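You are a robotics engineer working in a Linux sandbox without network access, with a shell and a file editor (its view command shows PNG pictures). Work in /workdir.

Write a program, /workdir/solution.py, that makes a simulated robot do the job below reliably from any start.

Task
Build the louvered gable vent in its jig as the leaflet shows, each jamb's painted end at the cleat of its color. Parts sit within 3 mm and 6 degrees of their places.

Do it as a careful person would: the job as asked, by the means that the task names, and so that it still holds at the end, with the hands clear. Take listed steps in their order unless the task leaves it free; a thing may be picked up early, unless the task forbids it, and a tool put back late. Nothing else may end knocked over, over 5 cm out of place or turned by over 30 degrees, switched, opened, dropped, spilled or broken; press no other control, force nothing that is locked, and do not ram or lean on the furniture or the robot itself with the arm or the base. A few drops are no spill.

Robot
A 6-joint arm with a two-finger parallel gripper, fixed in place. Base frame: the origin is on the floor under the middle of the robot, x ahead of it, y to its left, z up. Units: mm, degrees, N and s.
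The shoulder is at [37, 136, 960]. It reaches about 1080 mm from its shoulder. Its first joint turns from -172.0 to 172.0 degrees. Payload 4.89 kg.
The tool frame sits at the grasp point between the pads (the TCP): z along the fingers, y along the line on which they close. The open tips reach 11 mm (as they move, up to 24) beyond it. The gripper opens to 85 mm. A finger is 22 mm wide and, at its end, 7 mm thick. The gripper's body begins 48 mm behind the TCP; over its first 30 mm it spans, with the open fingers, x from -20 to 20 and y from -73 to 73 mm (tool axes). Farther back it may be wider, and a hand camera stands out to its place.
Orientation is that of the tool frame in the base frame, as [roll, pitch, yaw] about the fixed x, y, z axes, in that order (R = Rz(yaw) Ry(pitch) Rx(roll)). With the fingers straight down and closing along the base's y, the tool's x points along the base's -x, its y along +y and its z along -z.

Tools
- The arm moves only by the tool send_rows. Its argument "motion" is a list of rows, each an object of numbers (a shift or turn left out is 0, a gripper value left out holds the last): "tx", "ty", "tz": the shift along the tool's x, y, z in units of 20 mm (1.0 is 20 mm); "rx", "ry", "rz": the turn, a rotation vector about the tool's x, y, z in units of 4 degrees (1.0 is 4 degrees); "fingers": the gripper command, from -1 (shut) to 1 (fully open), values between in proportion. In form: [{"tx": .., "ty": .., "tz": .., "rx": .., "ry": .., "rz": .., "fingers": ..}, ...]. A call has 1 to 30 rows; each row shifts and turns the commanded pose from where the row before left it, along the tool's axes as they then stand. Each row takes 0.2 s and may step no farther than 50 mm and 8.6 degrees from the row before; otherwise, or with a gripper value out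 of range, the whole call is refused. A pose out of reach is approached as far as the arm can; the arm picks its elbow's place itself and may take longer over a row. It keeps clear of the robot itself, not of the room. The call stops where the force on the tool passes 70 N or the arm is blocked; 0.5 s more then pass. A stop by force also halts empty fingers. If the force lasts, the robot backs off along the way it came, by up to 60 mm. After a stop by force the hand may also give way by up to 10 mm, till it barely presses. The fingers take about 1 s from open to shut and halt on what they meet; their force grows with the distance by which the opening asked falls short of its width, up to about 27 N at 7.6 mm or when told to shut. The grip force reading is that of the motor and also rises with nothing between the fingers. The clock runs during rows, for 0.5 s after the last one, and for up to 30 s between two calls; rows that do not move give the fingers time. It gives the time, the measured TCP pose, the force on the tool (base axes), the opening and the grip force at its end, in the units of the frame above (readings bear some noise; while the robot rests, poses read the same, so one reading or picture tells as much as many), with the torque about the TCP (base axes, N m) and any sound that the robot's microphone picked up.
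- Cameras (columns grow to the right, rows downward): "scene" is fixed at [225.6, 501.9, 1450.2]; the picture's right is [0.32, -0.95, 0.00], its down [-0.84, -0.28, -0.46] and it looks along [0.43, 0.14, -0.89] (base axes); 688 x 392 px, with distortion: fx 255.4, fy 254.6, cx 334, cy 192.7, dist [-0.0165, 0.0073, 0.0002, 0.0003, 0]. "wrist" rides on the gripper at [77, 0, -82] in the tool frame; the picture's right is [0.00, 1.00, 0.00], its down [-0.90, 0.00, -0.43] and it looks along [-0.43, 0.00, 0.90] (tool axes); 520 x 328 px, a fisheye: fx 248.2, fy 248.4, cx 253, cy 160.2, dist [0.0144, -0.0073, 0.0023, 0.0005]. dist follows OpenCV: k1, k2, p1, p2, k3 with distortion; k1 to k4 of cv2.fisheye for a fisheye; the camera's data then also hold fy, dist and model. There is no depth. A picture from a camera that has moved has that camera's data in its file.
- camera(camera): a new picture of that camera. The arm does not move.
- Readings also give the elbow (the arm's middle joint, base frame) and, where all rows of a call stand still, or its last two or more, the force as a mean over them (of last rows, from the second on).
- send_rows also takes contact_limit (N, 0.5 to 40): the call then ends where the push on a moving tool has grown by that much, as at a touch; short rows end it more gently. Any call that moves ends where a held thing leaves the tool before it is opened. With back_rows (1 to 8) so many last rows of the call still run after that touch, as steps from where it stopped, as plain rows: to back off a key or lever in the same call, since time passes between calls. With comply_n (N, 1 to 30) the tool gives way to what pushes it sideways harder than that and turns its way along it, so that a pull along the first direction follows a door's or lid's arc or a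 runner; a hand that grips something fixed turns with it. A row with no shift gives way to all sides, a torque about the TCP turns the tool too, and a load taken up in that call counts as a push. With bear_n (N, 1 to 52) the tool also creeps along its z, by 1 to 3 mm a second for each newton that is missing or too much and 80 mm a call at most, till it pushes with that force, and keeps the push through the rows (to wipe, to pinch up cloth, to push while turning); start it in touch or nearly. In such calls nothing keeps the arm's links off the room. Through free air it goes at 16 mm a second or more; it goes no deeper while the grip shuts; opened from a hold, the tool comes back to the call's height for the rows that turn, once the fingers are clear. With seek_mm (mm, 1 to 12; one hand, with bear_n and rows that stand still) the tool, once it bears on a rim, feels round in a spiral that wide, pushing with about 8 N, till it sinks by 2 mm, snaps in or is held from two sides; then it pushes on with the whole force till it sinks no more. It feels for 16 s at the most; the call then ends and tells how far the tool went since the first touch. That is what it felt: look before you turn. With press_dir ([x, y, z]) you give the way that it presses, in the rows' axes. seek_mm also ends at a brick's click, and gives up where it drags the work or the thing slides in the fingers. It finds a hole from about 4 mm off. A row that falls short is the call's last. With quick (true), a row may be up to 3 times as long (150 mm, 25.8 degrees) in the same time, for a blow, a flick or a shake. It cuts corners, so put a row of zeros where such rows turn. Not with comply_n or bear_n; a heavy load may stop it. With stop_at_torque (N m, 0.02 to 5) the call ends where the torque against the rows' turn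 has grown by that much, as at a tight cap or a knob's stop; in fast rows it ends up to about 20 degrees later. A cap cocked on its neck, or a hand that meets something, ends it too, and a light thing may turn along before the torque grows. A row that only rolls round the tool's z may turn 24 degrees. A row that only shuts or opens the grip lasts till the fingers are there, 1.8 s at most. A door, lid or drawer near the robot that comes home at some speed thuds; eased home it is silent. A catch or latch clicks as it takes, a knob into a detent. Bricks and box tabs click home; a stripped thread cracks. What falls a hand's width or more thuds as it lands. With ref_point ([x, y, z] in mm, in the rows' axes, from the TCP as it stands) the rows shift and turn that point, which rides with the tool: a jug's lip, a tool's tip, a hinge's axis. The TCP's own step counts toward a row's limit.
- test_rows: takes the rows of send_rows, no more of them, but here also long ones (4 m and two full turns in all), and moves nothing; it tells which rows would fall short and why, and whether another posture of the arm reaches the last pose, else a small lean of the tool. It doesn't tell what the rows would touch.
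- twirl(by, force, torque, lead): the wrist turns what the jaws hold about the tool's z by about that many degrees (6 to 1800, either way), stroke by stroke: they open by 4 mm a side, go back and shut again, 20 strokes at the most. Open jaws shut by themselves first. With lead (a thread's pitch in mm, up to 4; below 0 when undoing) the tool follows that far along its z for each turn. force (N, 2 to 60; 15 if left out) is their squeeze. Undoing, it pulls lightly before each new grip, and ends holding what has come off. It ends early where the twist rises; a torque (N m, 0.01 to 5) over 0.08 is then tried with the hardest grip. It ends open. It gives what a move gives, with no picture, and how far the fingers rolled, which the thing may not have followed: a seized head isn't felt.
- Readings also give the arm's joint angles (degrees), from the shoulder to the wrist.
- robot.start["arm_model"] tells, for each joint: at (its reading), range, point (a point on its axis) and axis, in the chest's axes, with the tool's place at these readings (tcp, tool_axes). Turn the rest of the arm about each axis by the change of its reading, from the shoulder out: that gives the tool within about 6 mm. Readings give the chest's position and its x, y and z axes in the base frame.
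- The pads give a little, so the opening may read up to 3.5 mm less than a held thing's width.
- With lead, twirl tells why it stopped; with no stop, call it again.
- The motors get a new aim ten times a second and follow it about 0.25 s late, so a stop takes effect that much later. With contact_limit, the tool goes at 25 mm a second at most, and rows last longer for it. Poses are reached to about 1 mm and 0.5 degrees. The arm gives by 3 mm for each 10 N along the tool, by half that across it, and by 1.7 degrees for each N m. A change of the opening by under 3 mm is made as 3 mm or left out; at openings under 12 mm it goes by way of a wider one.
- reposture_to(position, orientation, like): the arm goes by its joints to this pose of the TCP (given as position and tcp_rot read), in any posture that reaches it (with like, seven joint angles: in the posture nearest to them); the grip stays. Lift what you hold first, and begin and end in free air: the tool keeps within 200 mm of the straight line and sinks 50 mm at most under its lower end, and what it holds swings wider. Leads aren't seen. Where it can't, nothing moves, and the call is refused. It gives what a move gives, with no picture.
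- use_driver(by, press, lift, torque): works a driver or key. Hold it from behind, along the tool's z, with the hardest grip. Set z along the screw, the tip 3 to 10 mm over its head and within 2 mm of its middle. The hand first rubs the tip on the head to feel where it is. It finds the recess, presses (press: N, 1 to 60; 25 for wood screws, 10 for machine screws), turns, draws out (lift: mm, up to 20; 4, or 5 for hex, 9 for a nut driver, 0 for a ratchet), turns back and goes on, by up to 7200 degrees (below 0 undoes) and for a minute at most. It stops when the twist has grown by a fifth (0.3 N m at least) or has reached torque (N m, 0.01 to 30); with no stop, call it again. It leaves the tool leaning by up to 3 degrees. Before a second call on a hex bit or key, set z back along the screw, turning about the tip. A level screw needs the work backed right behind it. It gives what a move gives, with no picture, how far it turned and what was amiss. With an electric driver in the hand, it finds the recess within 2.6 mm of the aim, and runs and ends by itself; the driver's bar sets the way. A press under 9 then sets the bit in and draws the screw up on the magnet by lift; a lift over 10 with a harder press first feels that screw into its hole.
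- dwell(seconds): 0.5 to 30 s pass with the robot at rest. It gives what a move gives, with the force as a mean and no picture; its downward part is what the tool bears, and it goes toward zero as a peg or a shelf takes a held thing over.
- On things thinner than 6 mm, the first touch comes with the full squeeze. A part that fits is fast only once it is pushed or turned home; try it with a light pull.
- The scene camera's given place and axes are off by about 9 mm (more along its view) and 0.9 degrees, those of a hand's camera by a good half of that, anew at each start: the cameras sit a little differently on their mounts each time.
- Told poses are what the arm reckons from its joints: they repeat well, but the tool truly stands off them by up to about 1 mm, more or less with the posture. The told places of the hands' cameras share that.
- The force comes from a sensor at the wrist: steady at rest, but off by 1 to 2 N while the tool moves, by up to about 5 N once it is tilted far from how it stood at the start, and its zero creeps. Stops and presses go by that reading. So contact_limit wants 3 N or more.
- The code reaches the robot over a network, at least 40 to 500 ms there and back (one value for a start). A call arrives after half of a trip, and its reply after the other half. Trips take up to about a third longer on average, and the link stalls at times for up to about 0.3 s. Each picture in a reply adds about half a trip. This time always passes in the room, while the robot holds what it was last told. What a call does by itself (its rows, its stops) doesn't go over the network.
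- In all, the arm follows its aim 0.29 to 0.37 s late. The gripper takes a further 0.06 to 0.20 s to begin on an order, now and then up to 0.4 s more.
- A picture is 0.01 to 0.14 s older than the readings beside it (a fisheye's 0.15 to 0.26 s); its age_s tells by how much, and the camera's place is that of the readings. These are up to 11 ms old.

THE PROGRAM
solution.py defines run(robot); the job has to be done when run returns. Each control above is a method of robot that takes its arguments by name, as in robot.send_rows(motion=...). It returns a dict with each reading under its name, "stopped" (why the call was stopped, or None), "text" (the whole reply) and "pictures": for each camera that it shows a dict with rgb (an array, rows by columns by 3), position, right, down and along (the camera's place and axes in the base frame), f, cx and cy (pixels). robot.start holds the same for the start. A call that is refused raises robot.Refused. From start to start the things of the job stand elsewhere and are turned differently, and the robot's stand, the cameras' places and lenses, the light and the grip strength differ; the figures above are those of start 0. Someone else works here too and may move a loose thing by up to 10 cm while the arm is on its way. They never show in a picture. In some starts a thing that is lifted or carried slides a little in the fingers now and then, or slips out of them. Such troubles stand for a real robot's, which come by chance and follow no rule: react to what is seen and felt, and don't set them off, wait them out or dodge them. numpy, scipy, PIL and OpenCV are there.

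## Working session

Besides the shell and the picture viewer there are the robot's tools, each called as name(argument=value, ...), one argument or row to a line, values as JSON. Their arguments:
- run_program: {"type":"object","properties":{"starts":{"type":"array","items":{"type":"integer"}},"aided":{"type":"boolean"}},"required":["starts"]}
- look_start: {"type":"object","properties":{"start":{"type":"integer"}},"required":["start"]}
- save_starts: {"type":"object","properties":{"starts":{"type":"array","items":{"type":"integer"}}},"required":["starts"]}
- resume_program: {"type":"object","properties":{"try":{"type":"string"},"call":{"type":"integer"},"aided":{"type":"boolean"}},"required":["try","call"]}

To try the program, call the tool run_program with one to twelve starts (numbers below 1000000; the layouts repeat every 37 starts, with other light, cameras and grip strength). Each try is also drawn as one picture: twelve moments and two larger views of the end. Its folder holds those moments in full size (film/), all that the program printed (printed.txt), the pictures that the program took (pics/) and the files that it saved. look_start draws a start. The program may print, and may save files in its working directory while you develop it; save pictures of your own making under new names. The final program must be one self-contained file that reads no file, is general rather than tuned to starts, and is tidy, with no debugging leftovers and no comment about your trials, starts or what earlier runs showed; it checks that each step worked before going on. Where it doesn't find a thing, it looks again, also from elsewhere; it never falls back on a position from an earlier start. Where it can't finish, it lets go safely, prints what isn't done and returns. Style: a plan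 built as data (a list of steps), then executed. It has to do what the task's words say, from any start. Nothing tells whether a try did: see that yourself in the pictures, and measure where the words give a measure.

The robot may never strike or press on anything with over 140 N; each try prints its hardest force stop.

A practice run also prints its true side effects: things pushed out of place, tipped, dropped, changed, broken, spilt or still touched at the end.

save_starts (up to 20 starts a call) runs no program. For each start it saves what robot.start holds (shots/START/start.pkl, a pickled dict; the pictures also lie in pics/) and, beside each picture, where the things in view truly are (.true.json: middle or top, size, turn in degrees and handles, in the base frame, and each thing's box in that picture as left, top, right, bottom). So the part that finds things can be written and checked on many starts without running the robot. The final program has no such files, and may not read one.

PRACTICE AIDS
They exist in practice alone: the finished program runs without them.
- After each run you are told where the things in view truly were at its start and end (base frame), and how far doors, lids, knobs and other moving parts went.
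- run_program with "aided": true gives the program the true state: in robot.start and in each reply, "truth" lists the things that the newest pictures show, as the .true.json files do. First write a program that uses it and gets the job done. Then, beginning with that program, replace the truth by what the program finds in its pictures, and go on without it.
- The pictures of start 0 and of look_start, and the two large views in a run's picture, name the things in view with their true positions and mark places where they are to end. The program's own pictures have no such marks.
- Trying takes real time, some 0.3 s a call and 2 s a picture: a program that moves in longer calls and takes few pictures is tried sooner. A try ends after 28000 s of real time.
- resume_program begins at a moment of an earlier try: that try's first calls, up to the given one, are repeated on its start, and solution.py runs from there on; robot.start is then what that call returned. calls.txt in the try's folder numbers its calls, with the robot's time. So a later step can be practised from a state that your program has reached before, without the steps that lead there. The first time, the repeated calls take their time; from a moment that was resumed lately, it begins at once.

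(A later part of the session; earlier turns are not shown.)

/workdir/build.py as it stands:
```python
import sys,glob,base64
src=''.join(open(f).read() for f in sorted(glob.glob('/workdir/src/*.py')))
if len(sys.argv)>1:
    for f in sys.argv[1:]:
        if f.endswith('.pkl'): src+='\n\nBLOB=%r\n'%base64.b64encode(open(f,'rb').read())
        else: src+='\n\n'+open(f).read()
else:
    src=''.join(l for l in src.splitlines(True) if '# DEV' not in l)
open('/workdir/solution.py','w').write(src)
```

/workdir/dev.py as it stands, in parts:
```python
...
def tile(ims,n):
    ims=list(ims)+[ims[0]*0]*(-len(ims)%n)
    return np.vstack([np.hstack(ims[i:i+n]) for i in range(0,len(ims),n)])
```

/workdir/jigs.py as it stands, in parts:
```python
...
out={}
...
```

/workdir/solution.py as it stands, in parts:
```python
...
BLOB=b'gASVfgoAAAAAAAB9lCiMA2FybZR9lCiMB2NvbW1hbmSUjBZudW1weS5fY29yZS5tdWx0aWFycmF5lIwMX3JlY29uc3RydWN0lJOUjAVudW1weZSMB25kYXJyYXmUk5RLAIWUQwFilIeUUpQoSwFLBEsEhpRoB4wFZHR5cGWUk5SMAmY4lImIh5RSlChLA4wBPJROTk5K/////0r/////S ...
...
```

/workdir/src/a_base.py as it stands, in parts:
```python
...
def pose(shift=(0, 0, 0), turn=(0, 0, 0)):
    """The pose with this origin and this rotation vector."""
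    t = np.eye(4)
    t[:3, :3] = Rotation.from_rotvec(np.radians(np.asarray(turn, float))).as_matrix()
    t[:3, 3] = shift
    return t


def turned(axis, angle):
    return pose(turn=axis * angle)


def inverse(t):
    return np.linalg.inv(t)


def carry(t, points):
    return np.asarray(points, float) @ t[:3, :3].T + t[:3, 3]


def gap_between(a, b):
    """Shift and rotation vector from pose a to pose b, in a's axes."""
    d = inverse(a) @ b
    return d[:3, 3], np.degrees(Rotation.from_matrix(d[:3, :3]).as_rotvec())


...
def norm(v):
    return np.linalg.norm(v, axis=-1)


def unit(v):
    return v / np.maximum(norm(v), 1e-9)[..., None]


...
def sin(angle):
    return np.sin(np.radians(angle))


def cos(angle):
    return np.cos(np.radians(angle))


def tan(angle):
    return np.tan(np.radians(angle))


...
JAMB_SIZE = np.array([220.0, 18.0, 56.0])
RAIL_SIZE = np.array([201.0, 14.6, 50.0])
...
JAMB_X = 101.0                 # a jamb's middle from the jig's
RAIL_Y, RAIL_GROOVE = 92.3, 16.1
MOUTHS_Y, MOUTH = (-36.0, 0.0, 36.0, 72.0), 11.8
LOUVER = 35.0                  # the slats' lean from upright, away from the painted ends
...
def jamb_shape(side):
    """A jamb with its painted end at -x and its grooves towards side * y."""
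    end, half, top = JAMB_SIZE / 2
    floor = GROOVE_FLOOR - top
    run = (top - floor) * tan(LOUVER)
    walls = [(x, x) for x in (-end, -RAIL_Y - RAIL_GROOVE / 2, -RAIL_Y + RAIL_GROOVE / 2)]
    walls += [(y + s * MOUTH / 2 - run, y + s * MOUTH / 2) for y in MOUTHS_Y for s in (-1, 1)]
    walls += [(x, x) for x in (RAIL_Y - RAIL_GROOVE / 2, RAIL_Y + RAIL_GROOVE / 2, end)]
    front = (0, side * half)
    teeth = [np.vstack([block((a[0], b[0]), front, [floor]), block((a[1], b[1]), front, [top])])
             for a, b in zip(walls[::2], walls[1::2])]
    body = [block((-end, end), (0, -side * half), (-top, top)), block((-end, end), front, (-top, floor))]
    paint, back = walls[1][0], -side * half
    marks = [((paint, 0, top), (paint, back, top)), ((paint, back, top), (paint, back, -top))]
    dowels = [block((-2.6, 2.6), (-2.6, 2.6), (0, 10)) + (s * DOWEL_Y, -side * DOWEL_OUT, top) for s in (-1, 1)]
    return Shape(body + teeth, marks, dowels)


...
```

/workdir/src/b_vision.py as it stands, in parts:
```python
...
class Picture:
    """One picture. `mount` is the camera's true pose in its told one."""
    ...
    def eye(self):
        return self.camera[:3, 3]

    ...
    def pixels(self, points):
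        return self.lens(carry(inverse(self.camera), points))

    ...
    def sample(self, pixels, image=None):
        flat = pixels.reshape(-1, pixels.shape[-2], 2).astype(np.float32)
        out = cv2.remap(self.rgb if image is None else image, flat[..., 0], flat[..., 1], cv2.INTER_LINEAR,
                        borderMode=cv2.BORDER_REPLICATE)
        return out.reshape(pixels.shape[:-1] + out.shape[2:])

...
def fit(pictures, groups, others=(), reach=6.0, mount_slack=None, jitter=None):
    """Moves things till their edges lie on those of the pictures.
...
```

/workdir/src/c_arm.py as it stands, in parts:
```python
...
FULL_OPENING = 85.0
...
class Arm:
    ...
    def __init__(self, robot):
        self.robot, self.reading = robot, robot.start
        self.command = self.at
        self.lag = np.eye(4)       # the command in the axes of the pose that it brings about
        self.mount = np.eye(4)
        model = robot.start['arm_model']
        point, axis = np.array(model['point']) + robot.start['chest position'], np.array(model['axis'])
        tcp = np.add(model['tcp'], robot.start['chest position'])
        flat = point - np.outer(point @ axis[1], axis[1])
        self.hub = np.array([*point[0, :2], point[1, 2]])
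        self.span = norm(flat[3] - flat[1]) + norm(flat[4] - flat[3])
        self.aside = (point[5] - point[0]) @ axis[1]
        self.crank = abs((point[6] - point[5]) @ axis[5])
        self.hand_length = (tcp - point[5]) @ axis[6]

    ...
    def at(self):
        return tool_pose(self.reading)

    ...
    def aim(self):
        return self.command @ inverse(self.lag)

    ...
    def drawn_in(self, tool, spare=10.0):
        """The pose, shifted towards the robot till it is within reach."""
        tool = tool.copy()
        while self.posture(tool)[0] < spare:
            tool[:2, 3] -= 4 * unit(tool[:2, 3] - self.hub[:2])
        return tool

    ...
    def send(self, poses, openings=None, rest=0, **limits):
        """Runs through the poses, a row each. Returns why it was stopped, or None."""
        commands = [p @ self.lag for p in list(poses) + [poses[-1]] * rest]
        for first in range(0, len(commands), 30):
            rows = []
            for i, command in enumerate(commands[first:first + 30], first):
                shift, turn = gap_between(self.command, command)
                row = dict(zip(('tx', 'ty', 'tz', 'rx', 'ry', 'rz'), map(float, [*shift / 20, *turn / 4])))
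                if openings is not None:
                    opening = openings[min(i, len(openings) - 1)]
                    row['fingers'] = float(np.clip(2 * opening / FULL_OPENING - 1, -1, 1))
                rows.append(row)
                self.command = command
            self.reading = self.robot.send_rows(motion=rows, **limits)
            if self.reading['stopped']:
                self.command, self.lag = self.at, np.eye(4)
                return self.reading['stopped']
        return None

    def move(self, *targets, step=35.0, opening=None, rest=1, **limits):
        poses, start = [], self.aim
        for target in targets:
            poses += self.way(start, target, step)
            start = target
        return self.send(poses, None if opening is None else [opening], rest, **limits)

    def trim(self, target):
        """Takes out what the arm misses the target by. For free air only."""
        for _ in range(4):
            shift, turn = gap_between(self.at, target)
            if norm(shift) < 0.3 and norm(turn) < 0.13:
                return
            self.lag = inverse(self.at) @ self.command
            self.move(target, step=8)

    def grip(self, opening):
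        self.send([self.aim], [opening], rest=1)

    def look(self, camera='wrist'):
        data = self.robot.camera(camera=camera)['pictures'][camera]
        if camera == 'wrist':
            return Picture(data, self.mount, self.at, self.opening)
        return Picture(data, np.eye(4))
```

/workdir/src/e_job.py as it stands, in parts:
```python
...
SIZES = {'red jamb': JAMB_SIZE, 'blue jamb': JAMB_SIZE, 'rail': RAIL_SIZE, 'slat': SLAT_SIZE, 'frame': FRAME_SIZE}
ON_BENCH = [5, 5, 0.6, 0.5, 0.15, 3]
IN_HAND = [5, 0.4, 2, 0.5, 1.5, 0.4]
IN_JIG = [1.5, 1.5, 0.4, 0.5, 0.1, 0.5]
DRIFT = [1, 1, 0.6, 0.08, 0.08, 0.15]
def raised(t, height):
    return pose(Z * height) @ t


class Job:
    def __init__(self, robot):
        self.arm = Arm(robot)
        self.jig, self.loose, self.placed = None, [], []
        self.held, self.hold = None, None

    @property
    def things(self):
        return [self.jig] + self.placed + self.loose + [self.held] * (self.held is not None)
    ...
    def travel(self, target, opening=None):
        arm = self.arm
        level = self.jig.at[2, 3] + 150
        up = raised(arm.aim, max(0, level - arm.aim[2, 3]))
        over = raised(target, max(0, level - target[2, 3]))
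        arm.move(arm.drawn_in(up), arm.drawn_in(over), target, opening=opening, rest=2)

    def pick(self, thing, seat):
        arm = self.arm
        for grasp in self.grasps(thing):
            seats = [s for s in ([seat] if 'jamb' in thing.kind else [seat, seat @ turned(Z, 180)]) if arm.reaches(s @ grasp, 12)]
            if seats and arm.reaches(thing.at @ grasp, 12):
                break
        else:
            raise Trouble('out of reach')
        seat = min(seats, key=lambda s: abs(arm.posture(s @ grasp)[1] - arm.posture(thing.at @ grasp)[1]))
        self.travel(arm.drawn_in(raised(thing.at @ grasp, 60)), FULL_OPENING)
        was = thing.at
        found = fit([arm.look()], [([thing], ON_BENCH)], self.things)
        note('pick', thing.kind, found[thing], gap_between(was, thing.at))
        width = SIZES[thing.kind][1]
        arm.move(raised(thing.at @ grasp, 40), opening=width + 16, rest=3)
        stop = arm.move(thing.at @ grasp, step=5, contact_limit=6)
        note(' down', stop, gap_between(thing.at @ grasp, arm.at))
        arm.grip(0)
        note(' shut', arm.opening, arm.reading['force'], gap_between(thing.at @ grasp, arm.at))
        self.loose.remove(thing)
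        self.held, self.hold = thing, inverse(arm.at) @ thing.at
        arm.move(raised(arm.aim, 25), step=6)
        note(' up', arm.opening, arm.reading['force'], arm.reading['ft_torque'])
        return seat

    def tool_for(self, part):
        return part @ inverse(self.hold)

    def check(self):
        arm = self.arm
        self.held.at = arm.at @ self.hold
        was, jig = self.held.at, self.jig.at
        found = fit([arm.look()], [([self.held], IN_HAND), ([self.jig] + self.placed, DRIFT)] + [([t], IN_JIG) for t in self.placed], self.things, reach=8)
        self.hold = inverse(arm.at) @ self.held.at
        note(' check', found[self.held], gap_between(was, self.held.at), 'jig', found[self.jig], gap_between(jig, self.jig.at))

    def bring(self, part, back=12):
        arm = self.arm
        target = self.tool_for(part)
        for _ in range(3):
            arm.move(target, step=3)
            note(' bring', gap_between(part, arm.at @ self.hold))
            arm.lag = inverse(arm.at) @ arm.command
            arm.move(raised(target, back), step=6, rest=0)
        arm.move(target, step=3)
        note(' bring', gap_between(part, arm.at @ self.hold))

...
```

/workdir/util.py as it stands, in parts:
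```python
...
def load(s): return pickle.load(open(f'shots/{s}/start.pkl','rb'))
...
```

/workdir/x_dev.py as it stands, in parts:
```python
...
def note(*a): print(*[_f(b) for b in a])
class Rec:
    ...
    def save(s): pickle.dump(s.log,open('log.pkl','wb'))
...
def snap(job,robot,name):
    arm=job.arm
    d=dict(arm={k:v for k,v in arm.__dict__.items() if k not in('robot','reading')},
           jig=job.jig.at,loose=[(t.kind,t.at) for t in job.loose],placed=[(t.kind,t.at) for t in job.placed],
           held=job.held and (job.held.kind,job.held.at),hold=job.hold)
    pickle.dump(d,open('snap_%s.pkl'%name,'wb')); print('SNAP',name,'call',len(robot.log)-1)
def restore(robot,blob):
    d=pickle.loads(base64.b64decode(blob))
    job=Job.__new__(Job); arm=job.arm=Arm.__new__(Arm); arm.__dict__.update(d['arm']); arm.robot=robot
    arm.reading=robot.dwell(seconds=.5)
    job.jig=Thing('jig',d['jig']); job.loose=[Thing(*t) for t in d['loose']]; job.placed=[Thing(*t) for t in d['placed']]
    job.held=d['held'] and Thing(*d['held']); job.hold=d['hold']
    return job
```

View /workdir/v/a.png

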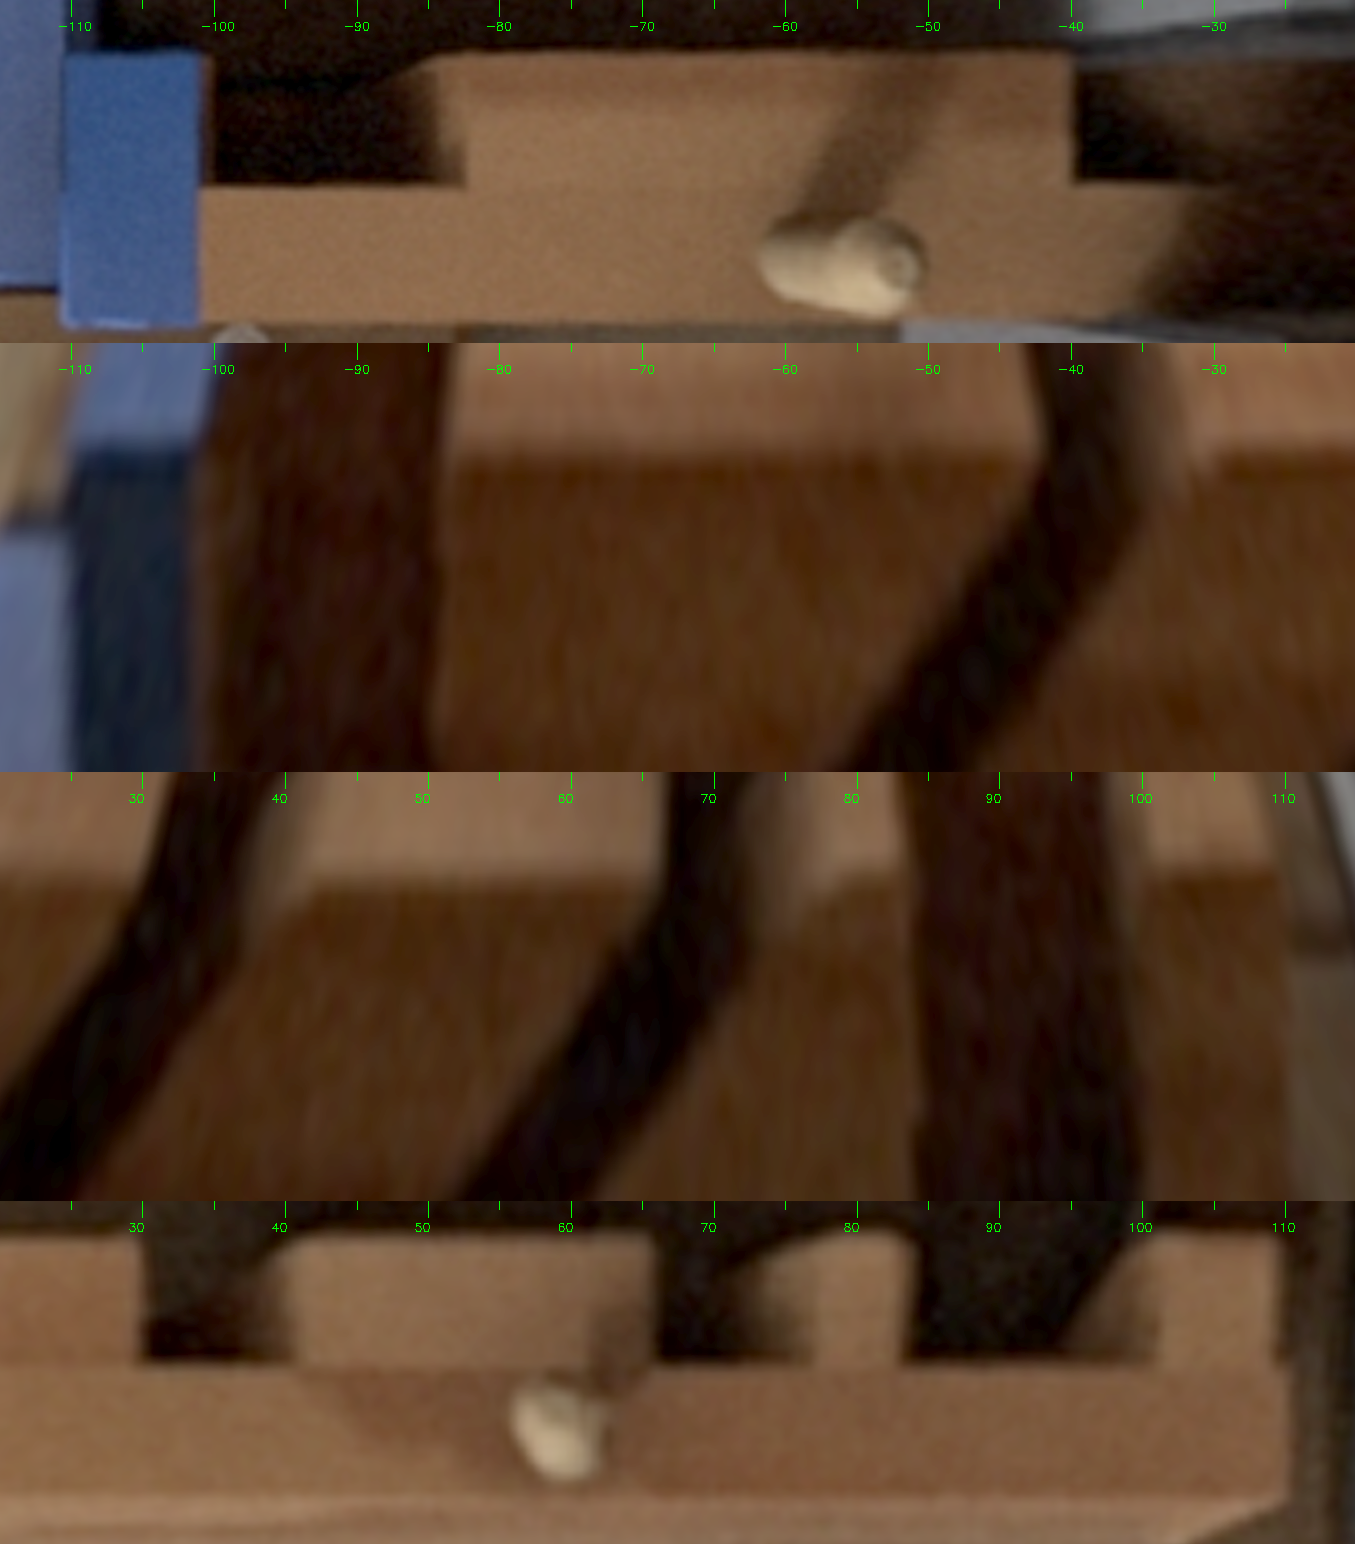

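```bash
cd /workdir && python3 - <<'EOF'
s=open('src/a_base.py').read()
s=s.replace("RAIL_Y, RAIL_GROOVE = 92.3, 16.1\n","RAIL_Y, RAIL_GROOVE = 92.0, (15.2, 17.6)       # the groove's width at its floor and at its top\n")
s=s.replace("MOUTHS_Y, MOUTH = (-36.0, 0.0, 36.0, 72.0), 11.8","MOUTHS_Y, MOUTH = (-36.4, -0.4, 35.6, 71.6), 11.0")
s=s.replace("""    walls = [(x, x) for x in (-end, -RAIL_Y - RAIL_GROOVE / 2, -RAIL_Y + RAIL_GROOVE / 2)]
    walls += [(y + s * MOUTH / 2 - run, y + s * MOUTH / 2) for y in MOUTHS_Y for s in (-1, 1)]
    walls += [(x, x) for x in (RAIL_Y - RAIL_GROOVE / 2, RAIL_Y + RAIL_GROOVE / 2, end)]
""","""    walls = [(y + s * MOUTH / 2 - run, y + s * MOUTH / 2) for y in MOUTHS_Y for s in (-1, 1)]
    walls += [tuple(y + s * width / 2 for width in RAIL_GROOVE) for y in (-RAIL_Y, RAIL_Y) for s in (-1, 1)]
    walls = sorted(walls + [(-end, -end), (end, end)])
""")
s=s.replace("paint, back = walls[1][0], -side * half","paint, back = walls[1][1], -side * half")
open('src/a_base.py','w').write(s)
s=open('src/e_job.py').read()
s=s.replace("""        self.loose.remove(thing)
        self.held, self.hold = thing, inverse(arm.at) @ thing.at
""","""        self.loose.remove(thing)
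        self.held, self.hold = thing, squared(inverse(arm.at) @ thing.at)
""")
s=s.replace("""class Job:""","""def squared(hold):
    \"\"\"A bar's pose in the tool once the pads have centred it and lie flat on its faces.\"\"\"
    across = Y * np.sign(hold[1, 1])
    along = unit(hold[:3, 0] * (1, 0, 1))
    t = pose(hold[:3, 3] * (1, 0, 1))
    t[:3, :3] = np.stack([along, across, np.cross(along, across)], 1)
    return t


class Job:""")
s=s.replace("""        arm = self.arm
        level = self""","""        arm = self.arm
        arm.lag = np.eye(4)
        level = self""")
open('src/e_job.py','w').write(s)
EOF
cat > x_t.py <<'EOF'
def run(robot):
    robot=Rec(robot); job=restore(robot,BLOB); arm=job.arm; J=job.jig.at
    try:
        arm.mount[:]=pose((1.22,1.9,3.24),(0.01,.21,.44))
        job.placed[0].at=J@pose((-101,0,28),Z*90); job.placed[1].at=J@pose((101,0,28),Z*90)
        rail=min((t for t in job.loose if t.kind=='rail'),key=lambda t:norm(t.at[:2,3]))
        seat=job.pick(rail,J@pose((0,-92,31)))
        hover=raised(seat,62)
        job.travel(job.tool_for(hover)); job.check(); snap(job,robot,'rail')
        for name,back in (('z',pose((0,0,10))),('rot',pose((0,0,10),(2,2,2))),('all',pose((6,6,10),(2,2,2))),('none',None)):
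          for dy in (0,70,150):
            part=pose(J[:3,1]*dy)@raised(hover,6); target=job.tool_for(part); arm.lag=np.eye(4); out=[]
            for i in range(4):
                if back is not None or i==0:
                    b=target.copy(); bb=back if back is not None else pose((0,0,10))
                    b[:3,3]+=bb[:3,3]; b[:3,:3]=bb[:3,:3]@b[:3,:3]
                    arm.move(b,step=10,rest=1)
                arm.move(target,step=3,rest=1)
                s,r=gap_between(part,arm.at@job.hold); out.append('%5.1f%5.1f%5.1f |%5.1f%5.1f%5.1f'%(*s,*r))
                arm.lag=inverse(arm.at)@arm.command
            print(name.ljust(4),'   '.join(out))
    finally: robot.save()
EOF
python3 build.py x_dev.py runs/010_start0/snap_jambs.pkl x_t.py
```

```text
(no output)
```

resume_program(
  try="010_start0",
  call=75,
)

```text
start 0: the program ran to its end; ended at 371 s after 97 calls; force stops 0; side effects: gv rail0 is still touched; picture: runs/012_start0/film.png
truly, at the start (base frame, mm): red tipped jamb middle [371.0, 702.0, 773.0], turned -40.0 degrees; blue tipped jamb middle [603.0, 451.0, 773.0], turned 136.0 degrees; louver slat middle [677.0, 279.0, 772.0], turned -49.0 degrees; louver slat middle [711.0, 309.0, 772.0], turned -49.0 degrees; louver slat middle [746.0, 340.0, 772.0], turned -49.0 degrees; louver slat middle [780.0, 370.0, 772.0], turned -49.0 degrees; thick frame rail middle [815.0, 400.0, 771.0], turned -49.0 degrees; thick frame rail middle [866.0, 542.0, 765.0], turned -35.0 degrees; face frame middle [235.0, 776.0, 747.0], turned -131.0 degrees; slat stand middle [763.0, 355.0, 751.0], turned -49.0 degrees
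truly, at the end (base frame, mm): red tipped jamb middle [443.0, 646.0, 785.0], turned -41.0 degrees; blue tipped jamb middle [597.0, 515.0, 785.0], turned -41.0 degrees; louver slat middle [678.0, 279.0, 772.0], turned -49.0 degrees; louver slat middle [712.0, 310.0, 772.0], turned -49.0 degrees; louver slat middle [747.0, 340.0, 772.0], turned -48.0 degrees; louver slat middle [781.0, 371.0, 772.0], turned -49.0 degrees; thick frame rail middle [558.0, 626.0, 851.0], turned -40.0 degrees; thick frame rail middle [866.0, 542.0, 765.0], turned -35.0 degrees; face frame middle [235.0, 776.0, 747.0], turned -131.0 degrees; leaflet middle [633.0, 802.0, 873.0], turned -45.0 degrees; slat stand middle [764.0, 356.0, 751.0], turned -48.0 degrees
pick rail (0.91 35.8) ((-1.54 -0.43 0.08) (-0.01 -0.04 0.06))
 down None ((1.01 -1.99 0.79) (0.02 -0.10 -0.05))
 shut 14.7 (-0.30 -0.80 0.80) ((0.95 -1.92 0.79) (0.02 -0.10 -0.05))
 up 14.7 (-0.20 -0.40 -0.90) (0.05 -0.02 0.01)
 check (0.92 15.7) ((0.04 0.00 1.35) (-0.00 -0.97 -0.10)) jig (0.84 136.4) ((0.70 -0.27 -0.17) (0.03 -0.01 -0.14))
SNAP rail call 10
z      1.1  1.6 -0.7 | -0.0  0.1 -0.1    -0.2  0.2 -0.1 | -0.0  0.1 -0.1    -0.5  0.3  0.4 | -0.0  0.1 -0.1     0.2  0.1 -0.3 |  0.2 -0.4  0.2
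z      0.3  1.3 -0.4 |  0.3  0.0  0.2     0.2  0.5 -0.2 | -0.1  0.2 -0.3    -0.1 -0.1 -0.2 | -0.2 -0.1  0.1    -0.0  0.1 -0.1 |  0.2 -0.4  0.1
z      0.3  1.3 -0.9 | -0.1  0.3  0.1    -0.2  0.7  0.4 |  0.3  0.0  0.1     0.0 -0.7 -0.1 |  0.1 -0.5 -0.4    -0.4  0.1 -0.2 | -0.1  0.2  0.1
rot   -0.6  2.0 -0.7 |  0.1  0.1  0.2     0.2 -0.4  0.1 | -0.0  0.3 -0.3     0.1 -0.1  0.1 | -0.1 -0.4  0.1    -0.1  0.2 -0.4 |  0.2  0.2 -0.1
rot   -0.3  2.2 -0.7 | -0.0  0.1  0.1     0.0  0.2 -0.4 | -0.0 -0.1 -0.1    -0.6 -0.5  0.5 |  0.1  0.2  0.2    -0.1  0.5  0.2 | -0.1  0.0 -0.3
rot   -0.2  2.0 -1.3 | -0.0  0.2  0.2    -0.7 -0.4  0.6 | -0.0  0.0  0.1     0.3  0.3 -0.2 |  0.2 -0.2 -0.4    -0.3  0.1 -0.0 | -0.1  0.0  0.2
all   -0.4  1.8 -0.9 | -0.0  0.3  0.0     0.1 -0.1 -0.1 |  0.1  0.1  0.2     0.0 -0.5  0.2 | -0.0  0.1  0.0    -0.4  0.4  0.1 |  0.3 -0.2 -0.1
all   -0.7  1.7 -0.6 | -0.1  0.1  0.1     0.3 -0.5 -0.5 |  0.2  0.1  0.2    -0.1  0.3  0.4 | -0.0 -0.2 -0.3    -0.2  0.5  0.5 |  0.1  0.4  0.2
all   -1.0  1.0 -0.8 |  0.2  0.3  0.2    -0.4  0.8 -0.5 | -0.1 -0.3  0.0    -0.1 -0.8  0.2 |  0.1  0.1  0.1     0.1  0.4  0.2 | -0.1  0.2 -0.2
none  -0.4  1.7 -0.3 | -0.0  0.2  0.2    -0.1  0.5 -0.4 | -0.0  0.2  0.2    -0.8 -0.3  0.1 | -0.0  0.2 -0.3     0.5  0.3 -0.2 |  0.1 -0.3  0.1
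none  -0.9  1.2 -0.6 | -0.2  0.2  0.1    -0.1  0.5 -0.1 |  0.2  0.0  0.1    -0.2  0.6 -0.1 |  0.2  0.0  0.1     0.1 -0.7 -0.2 |  0.2  0.0  0.1
none  -1.4  1.8 -1.0 | -0.0  0.6  0.1    -0.5  0.2  0.6 |  0.1 -0.1  0.1     0.4 -0.4 -0.6 |  0.1 -0.1  0.1    -0.5  0.2  0.0 |  0.1 -0.1  0.1
```

```bash
cd /workdir && python3 - <<'EOF'
s=open('src/c_arm.py').read()
s=s.replace("""        self.lag = np.eye(4)       # the command in the axes of the pose that it brings about
""","""        self.sag = np.zeros(3)     # by how much the tool falls short of its command hereabouts
""")
s=s.replace("return self.command @ inverse(self.lag)","return pose(-self.sag) @ self.command")
s=s.replace("commands = [p @ self.lag for p","commands = [pose(self.sag) @ p for p")
s=s.replace("self.command, self.lag = self.at, np.eye(4)","self.command = self.at")
a=s.index("    def trim(self"); b=s.index("    def grip(")
s=s[:a]+'''    def learn_sag(self, share=0.8):
        """Call it at rest in free air: later moves make up for what the tool misses its aim by."""
        self.sag = self.sag + share * (self.aim - self.at)[:3, 3]

'''+s[b:]
open('src/c_arm.py','w').write(s)
s=open('src/e_job.py').read()
s=s.replace("        arm.lag = np.eye(4)\n","")
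s=s.replace("IN_HAND = [5, 0.4, 2, 0.5, 1.5, 0.4]","IN_HAND = [5, 0.4, 0.3, 0.2, 0.1, 0.3]")
s=s.replace("IN_JIG = [1.5, 1.5, 0.4, 0.5, 0.1, 0.5]","IN_JIG = [0.8, 0.8, 0.05, 0.05, 0.02, 0.2]")
s=s.replace("""        arm.move(raised(thing.at @ grasp, 40), opening=width + 16, rest=3)
""","""        arm.learn_sag()
        arm.move(raised(thing.at @ grasp, 35), opening=width + 16, rest=3)
        arm.learn_sag()
""")
a=s.index("    def bring(")
s=s[:a]+'''    def bring(self, part, tolerance=0.6):
        """Brings the held part to a pose in free air, as exactly as the arm can."""
        arm = self.arm
        ends = np.outer([-0.5, 0.5], X * SIZES[self.held.kind])
        for attempt in range(6):
            arm.learn_sag(0.7)
            if attempt:
                arm.move(raised(self.tool_for(part), 5) @ turned(Z, (-1) ** attempt), rest=0)
            arm.move(self.tool_for(part), step=3)
            miss = carry(inverse(part) @ arm.at @ self.hold, ends) - ends
            note(' bring', miss)
            if np.abs(miss * (0.7, 1, 0.7)).max() < tolerance:
                break

    def feel(self, tag, part):
        arm = self.arm
        ends = np.outer([-0.5, 0.5], X * SIZES[self.held.kind])
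        R = self.jig.at[:3, :3].T
        note(' ', tag, arm.reading['stopped'], carry(inverse(part) @ arm.at @ self.hold, ends) - ends, R @ arm.reading['force'], R @ arm.reading['ft_torque'])

    def stow(self, at):
        arm, thing = self.arm, self.held
        thing.at = at
        arm.move(raised(arm.aim, 45), step=10, rest=0)
        self.held = None
        self.placed.append(thing)
        arm.move(arm.drawn_in(raised(arm.aim, 25)), opening=FULL_OPENING, rest=4)
        f = fit([arm.look()], [([self.jig] + self.placed, DRIFT)] + [([t], IN_JIG) for t in self.placed], self.things)
        for t in self.placed:
            note(' placed', t.kind, f[t], gap_between(self.jig.at, t.at))

    def put_jamb(self, seat):
        arm = self.arm
        self.travel(self.tool_for(raised(self.jig.at @ seat, 30)))
        self.check()
        self.bring(raised(self.jig.at @ seat, 20))
        arm.move(self.tool_for(raised(self.jig.at @ seat, -1.5)), step=3, contact_limit=12)
        self.feel('down', self.jig.at @ seat)
        arm.grip(JAMB_SIZE[1] + 16)
        self.stow(self.jig.at @ seat)

    def slot(self, y):
        """The pose midway between the jambs' tops, this far along them."""
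        red, blue = (carry(t.at, (y, 0, JAMB_SIZE[2] / 2)) for t in self.placed[:2])
        return pose((red + blue) / 2, Z * np.degrees(np.arctan2(*(blue - red)[1::-1])))

    def enter(self, y, flip, depth):
        """Sets the held bar upright into both grooves, one end after the other."""
        arm = self.arm
        height = SIZES[self.held.kind][2]

        def bar(x, z, roll=0.0):
            return self.slot(y) @ pose((x, 0, z), Y * roll) @ pose(Z * height / 2) @ flip

        self.travel(self.tool_for(bar(0, 16)))
        self.check()
        side = np.sign((arm.at[:3, 0] @ self.jig.at[:3, 0]))
        roll = side * 1.6
        self.bring(bar(-side * 2.5, 6, roll))
        for tag, p in (('low', bar(-side * 2.5, 0, roll)), ('out', bar(side * 2, 0, roll)), ('level', bar(side * 2, -depth)), ('mid', bar(0, -depth))):
            arm.move(self.tool_for(p), step=2)
            self.feel(tag, p)

    def put_rail(self, y, flip):
        arm = self.arm
        self.enter(y, flip, 4)
        for z in (-10, -25, -51):
            p = self.slot(y) @ pose(Z * (z + 25)) @ flip
            arm.move(self.tool_for(p), step=4, contact_limit=10)
            self.feel(z, p)
        arm.grip(RAIL_SIZE[1] + 12)
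        self.stow(self.slot(y) @ pose(Z * -25))

    def put_slat(self, y, flip, lean):
        arm = self.arm
        self.enter(y - 0.1, flip, 2.5)
        edge = self.slot(y) @ pose(-Y * MOUTH / 2)

        def slat(lean):
            return edge @ turned(X, -lean) @ pose((0, 4.4, 26 - 4.3)) @ flip

        arm.send([self.tool_for(slat(a)) for a in np.linspace(0, lean, 2 + int(lean // 3))], rest=1)
        self.feel('lean', slat(lean))
        start = arm.aim
        arm.grip(13)
        arm.look()
        push = 24 * tan(max(0, 22 - lean))
        away = edge[:3, :3] @ (0, cos(lean), -sin(lean))
        openings = np.linspace(13, 30, 5)
        arm.send([pose(away * (share * push + (gap - 13) / 2 + 2.5 * share)) @ start for share, gap in zip(np.linspace(0, 1, 5), openings)], openings, rest=3)
        self.stow(self.slot(y) @ turned(X, -LOUVER) @ pose(Z * -32.2))
'''
open('src/e_job.py','w').write(s)
s=open('x_dev.py').read()
s=s.replace("    arm.reading=robot.dwell(seconds=.5)","    arm.reading=robot.dwell(seconds=.5)\n    if 'sag' not in d['arm']: arm.sag=np.zeros(3)")
open('x_dev.py','w').write(s)
EOF
cat > x_t.py <<'EOF'
def run(robot):
    robot=Rec(robot); job=restore(robot,BLOB); arm=job.arm; J=job.jig.at
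    try:
        arm.mount[:]=pose((1.22,1.9,3.24),(0.01,.21,.44))
        job.placed[0].at=J@pose((-101.1,-.6,28),Z*90); job.placed[1].at=J@pose((100.6,.4,28),Z*90)
        for y in (-92,92):
            rail=min((t for t in job.loose if t.kind=='rail'),key=lambda t:norm(t.at[:2,3]))
            seat=job.pick(rail,J@pose((0,y,31)))
            job.put_rail(y,turned(Z,0 if seat[:3,0]@J[:3,0]>0 else 180))
        snap(job,robot,'rails')
        for y,lean in zip(MOUTHS_Y,(22,10,0,0)):
            t=min((t for t in job.loose if t.kind=='slat'),key=lambda t:norm(t.at[:2,3]))
            seat=job.pick(t,J@pose((0,y,80)))
            job.put_slat(y,turned(Z,0 if seat[:3,0]@J[:3,0]>0 else 180),lean)
        snap(job,robot,'slats')
    finally: robot.save()
EOF
python3 build.py x_dev.py runs/010_start0/snap_jambs.pkl x_t.py
```

```text
(no output)
```

resume_program(
  try="010_start0",
  call=75,
)

```text
start 0: the program crashed; ended at 223 s after 22 calls; force stops 0; side effects: none; picture: runs/013_start0/film.png
truly, at the start (base frame, mm): red tipped jamb middle [371.0, 702.0, 773.0], turned -40.0 degrees; blue tipped jamb middle [603.0, 451.0, 773.0], turned 136.0 degrees; louver slat middle [677.0, 279.0, 772.0], turned -49.0 degrees; louver slat middle [711.0, 309.0, 772.0], turned -49.0 degrees; louver slat middle [746.0, 340.0, 772.0], turned -49.0 degrees; louver slat middle [780.0, 370.0, 772.0], turned -49.0 degrees; thick frame rail middle [815.0, 400.0, 771.0], turned -49.0 degrees; thick frame rail middle [866.0, 542.0, 765.0], turned -35.0 degrees; face frame middle [235.0, 776.0, 747.0], turned -131.0 degrees; slat stand middle [763.0, 355.0, 751.0], turned -49.0 degrees
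truly, at the end (base frame, mm): red tipped jamb middle [443.0, 646.0, 785.0], turned -41.0 degrees; blue tipped jamb middle [597.0, 515.0, 785.0], turned -40.0 degrees; louver slat middle [677.0, 279.0, 772.0], turned -49.0 degrees; louver slat middle [711.0, 309.0, 772.0], turned -49.0 degrees; louver slat middle [746.0, 340.0, 772.0], turned -49.0 degrees; louver slat middle [780.0, 370.0, 772.0], turned -49.0 degrees; thick frame rail middle [461.0, 510.0, 783.0], turned -40.0 degrees; thick frame rail middle [866.0, 542.0, 765.0], turned -35.0 degrees; face frame middle [235.0, 776.0, 747.0], turned -131.0 degrees; leaflet middle [633.0, 802.0, 873.0], turned -45.0 degrees; slat stand middle [763.0, 355.0, 751.0], turned -49.0 degrees
pick rail (0.91 35.8) ((-1.54 -0.43 0.08) (-0.01 -0.04 0.06))
 down None ((-0.18 0.39 -0.17) (0.02 -0.10 -0.05))
 shut 14.7 (0.20 -0.60 1.00) ((-0.18 0.39 -0.27) (0.02 -0.10 -0.05))
 up 14.7 (-0.10 -0.30 -1.00) (0.02 -0.03 0.01)
 check (0.61 15.8) ((0.24 0.05 0.17) (-0.00 -0.02 -0.18)) jig (0.84 131.1) ((1.08 -0.26 -0.13) (0.04 0.02 -0.15))
 bring ((0.09 -0.11 0.17) (0.09 -0.13 0.25))
  low None ((0.04 -0.03 -0.33) (0.04 -0.05 -0.25)) (0.16 -0.65 0.10) (0.09 0.02 0.02)
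  out None ((-0.09 -0.10 0.47) (-0.09 -0.12 0.55)) (-0.01 -0.14 -0.10) (0.02 0.01 0.02)
  level None ((0.25 0.07 -0.52) (0.25 0.40 -0.09)) (0.18 -0.37 -0.00) (0.05 0.02 0.02)
  mid None ((0.81 -0.03 0.28) (0.81 -0.06 0.71)) (0.35 -0.10 -0.40) (-0.01 0.06 0.01)
  -10 None ((0.68 0.12 0.08) (0.68 0.10 0.51)) (-0.05 -0.71 0.20) (0.09 0.01 0.04)
  -25 None ((0.59 -0.09 0.18) (0.59 -0.11 0.61)) (0.16 -0.65 0.20) (0.08 0.07 0.02)
  -51 None ((0.26 -0.06 0.08) (0.26 0.27 0.51)) (0.32 -0.52 0.80) (0.03 0.13 0.03)
 placed red jamb (0.79 49.9) ((-101.4 -0.40 28.0) (-0.00 -0.00 90.0))
 placed blue jamb (0.98 53.0) ((100.7 -0.02 28.0) (0.00 -0.00 90.2))
 placed rail (0.94 36.0) ((0.64 -92.6 31.0) (0.12 0.00 0.34))
Traceback (most recent call last):
  File "solution.py", line 808, in run
    seat=job.pick(rail,J@pose((0,y,31)))
  File "solution.py", line 598, in pick
    raise Trouble('out of reach')
<run_path>.Trouble: out of reach
```

```bash
cd /workdir && cat > t5.py <<'EOF'
from dev import *
jigs=json.load(open('jigs.json'))
W,Hs,LEAN=420.,304.,30.
def sheet(u,v): return np.stack([u+0*v,v*sin(LEAN)+0*u,v*cos(LEAN)+0*u],-1)
def rim(d):
    t=np.linspace(0,1,14)[1:-1]
    u=np.r_[(t-.5)*W,(t-.5)*W,t*0-W/2+d,t*0+W/2-d]; v=np.r_[t*0+d,t*0+Hs-d,t*Hs,t*Hs]
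    return sheet(u,v)
out={}; ims=[]
for s in range(37):
    st=pickle.load(open(f'shots/{s}/start.pkl','rb')); p=Picture(st['pictures']['scene'],np.eye(4))
    J=pose((*jigs[str(s)][:2],740),Z*jigs[str(s)][2])
    white=np.log(p.rgb.min(2)+15).astype(np.float32)
    best=(-9,)
    g=np.stack(np.meshgrid(np.arange(-300,300,6.),np.arange(120,360,6.),[0.]),-1).reshape(-1,3)
    for a in np.arange(-24,25,2.):
        R=turned(Z,a)
        f=lambda d:p.sample(p.pixels(carry(J,g[:,None]+carry(R,rim(d))[None])),white)
        sc=np.clip(f(6)-f(-6),-.6,.6).mean(1); i=sc.argmax()
        if sc[i]>best[0]: best=(sc[i],g[i],a)
    T=J@pose(best[1],Z*best[2]); out[s]=T; print(s,'%.2f'%best[0],best[1][:2],best[2],end=' | ')
    im=p.data['rgb'].copy()
    for u in p.pixels(carry(T,rim(0))): cv2.circle(im,tuple(u.astype(int)),2,(255,0,255),-1)
    ims.append(cv2.resize(im,None,fx=.55,fy=.55,interpolation=cv2.INTER_AREA))
pickle.dump(out,open('leaf.pkl','wb'))
save(tile(ims[:16],4),'v/a.png')
EOF
time python3 t5.py
```

```text
0 0.59 [-60. 144.] -2.0 | 1 0.60 [-24. 180.] -6.0 | 2 0.29 [ 78. 264.] 0.0 | 3 0.39 [-24. 270.] 0.0 | 4 0.59 [-48. 186.] 6.0 | 5 0.36 [ 60. 264.] 4.0 | 6 0.60 [-144.  228.] -12.0 | 7 0.42 [-48. 270.] -4.0 | 8 0.38 [  6. 246.] 6.0 | 9 0.59 [-12. 234.] -8.0 | 10 0.45 [  0. 270.] 2.0 | 11 0.60 [ 12. 240.] -2.0 | 12 0.39 [ 24. 264.] 6.0 | 13 0.44 [-108.  216.] 2.0 | 14 0.59 [-18. 252.] -4.0 | 15 0.44 [ 66. 198.] 8.0 | 16 0.44 [ -6. 258.] -8.0 | 17 0.44 [-48. 228.] -6.0 | 18 0.20 [ -6. 270.] 0.0 | 19 0.60 [ 24. 234.] -10.0 | 20 0.60 [ 84. 258.] -6.0 | 21 0.39 [-78. 270.] 4.0 | 22 0.54 [-30. 246.] 8.0 | 23 0.28 [-24. 234.] 8.0 | 24 0.44 [114. 258.] -8.0 | 25 0.33 [-84. 216.] 0.0 | 26 0.24 [-84. 252.] 6.0 | 27 0.60 [ 24. 240.] 4.0 | 28 0.33 [ 84. 240.] 6.0 | 29 0.31 [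  6. 246.] -2.0 | 30 0.24 [-60. 162.] 14.0 | 31 0.60 [-24. 210.] -4.0 | 32 0.39 [ 42. 240.] 6.0 | 33 0.44 [  0. 252.] -2.0 | 34 0.41 [-90. 144.] 0.0 | 35 0.60 [-24. 264.] 6.0 | 36 0.27 [-18. 258.] 0.0 | 
real	0m28.731s
user	0m21.179s
sys	0m8.191s
```

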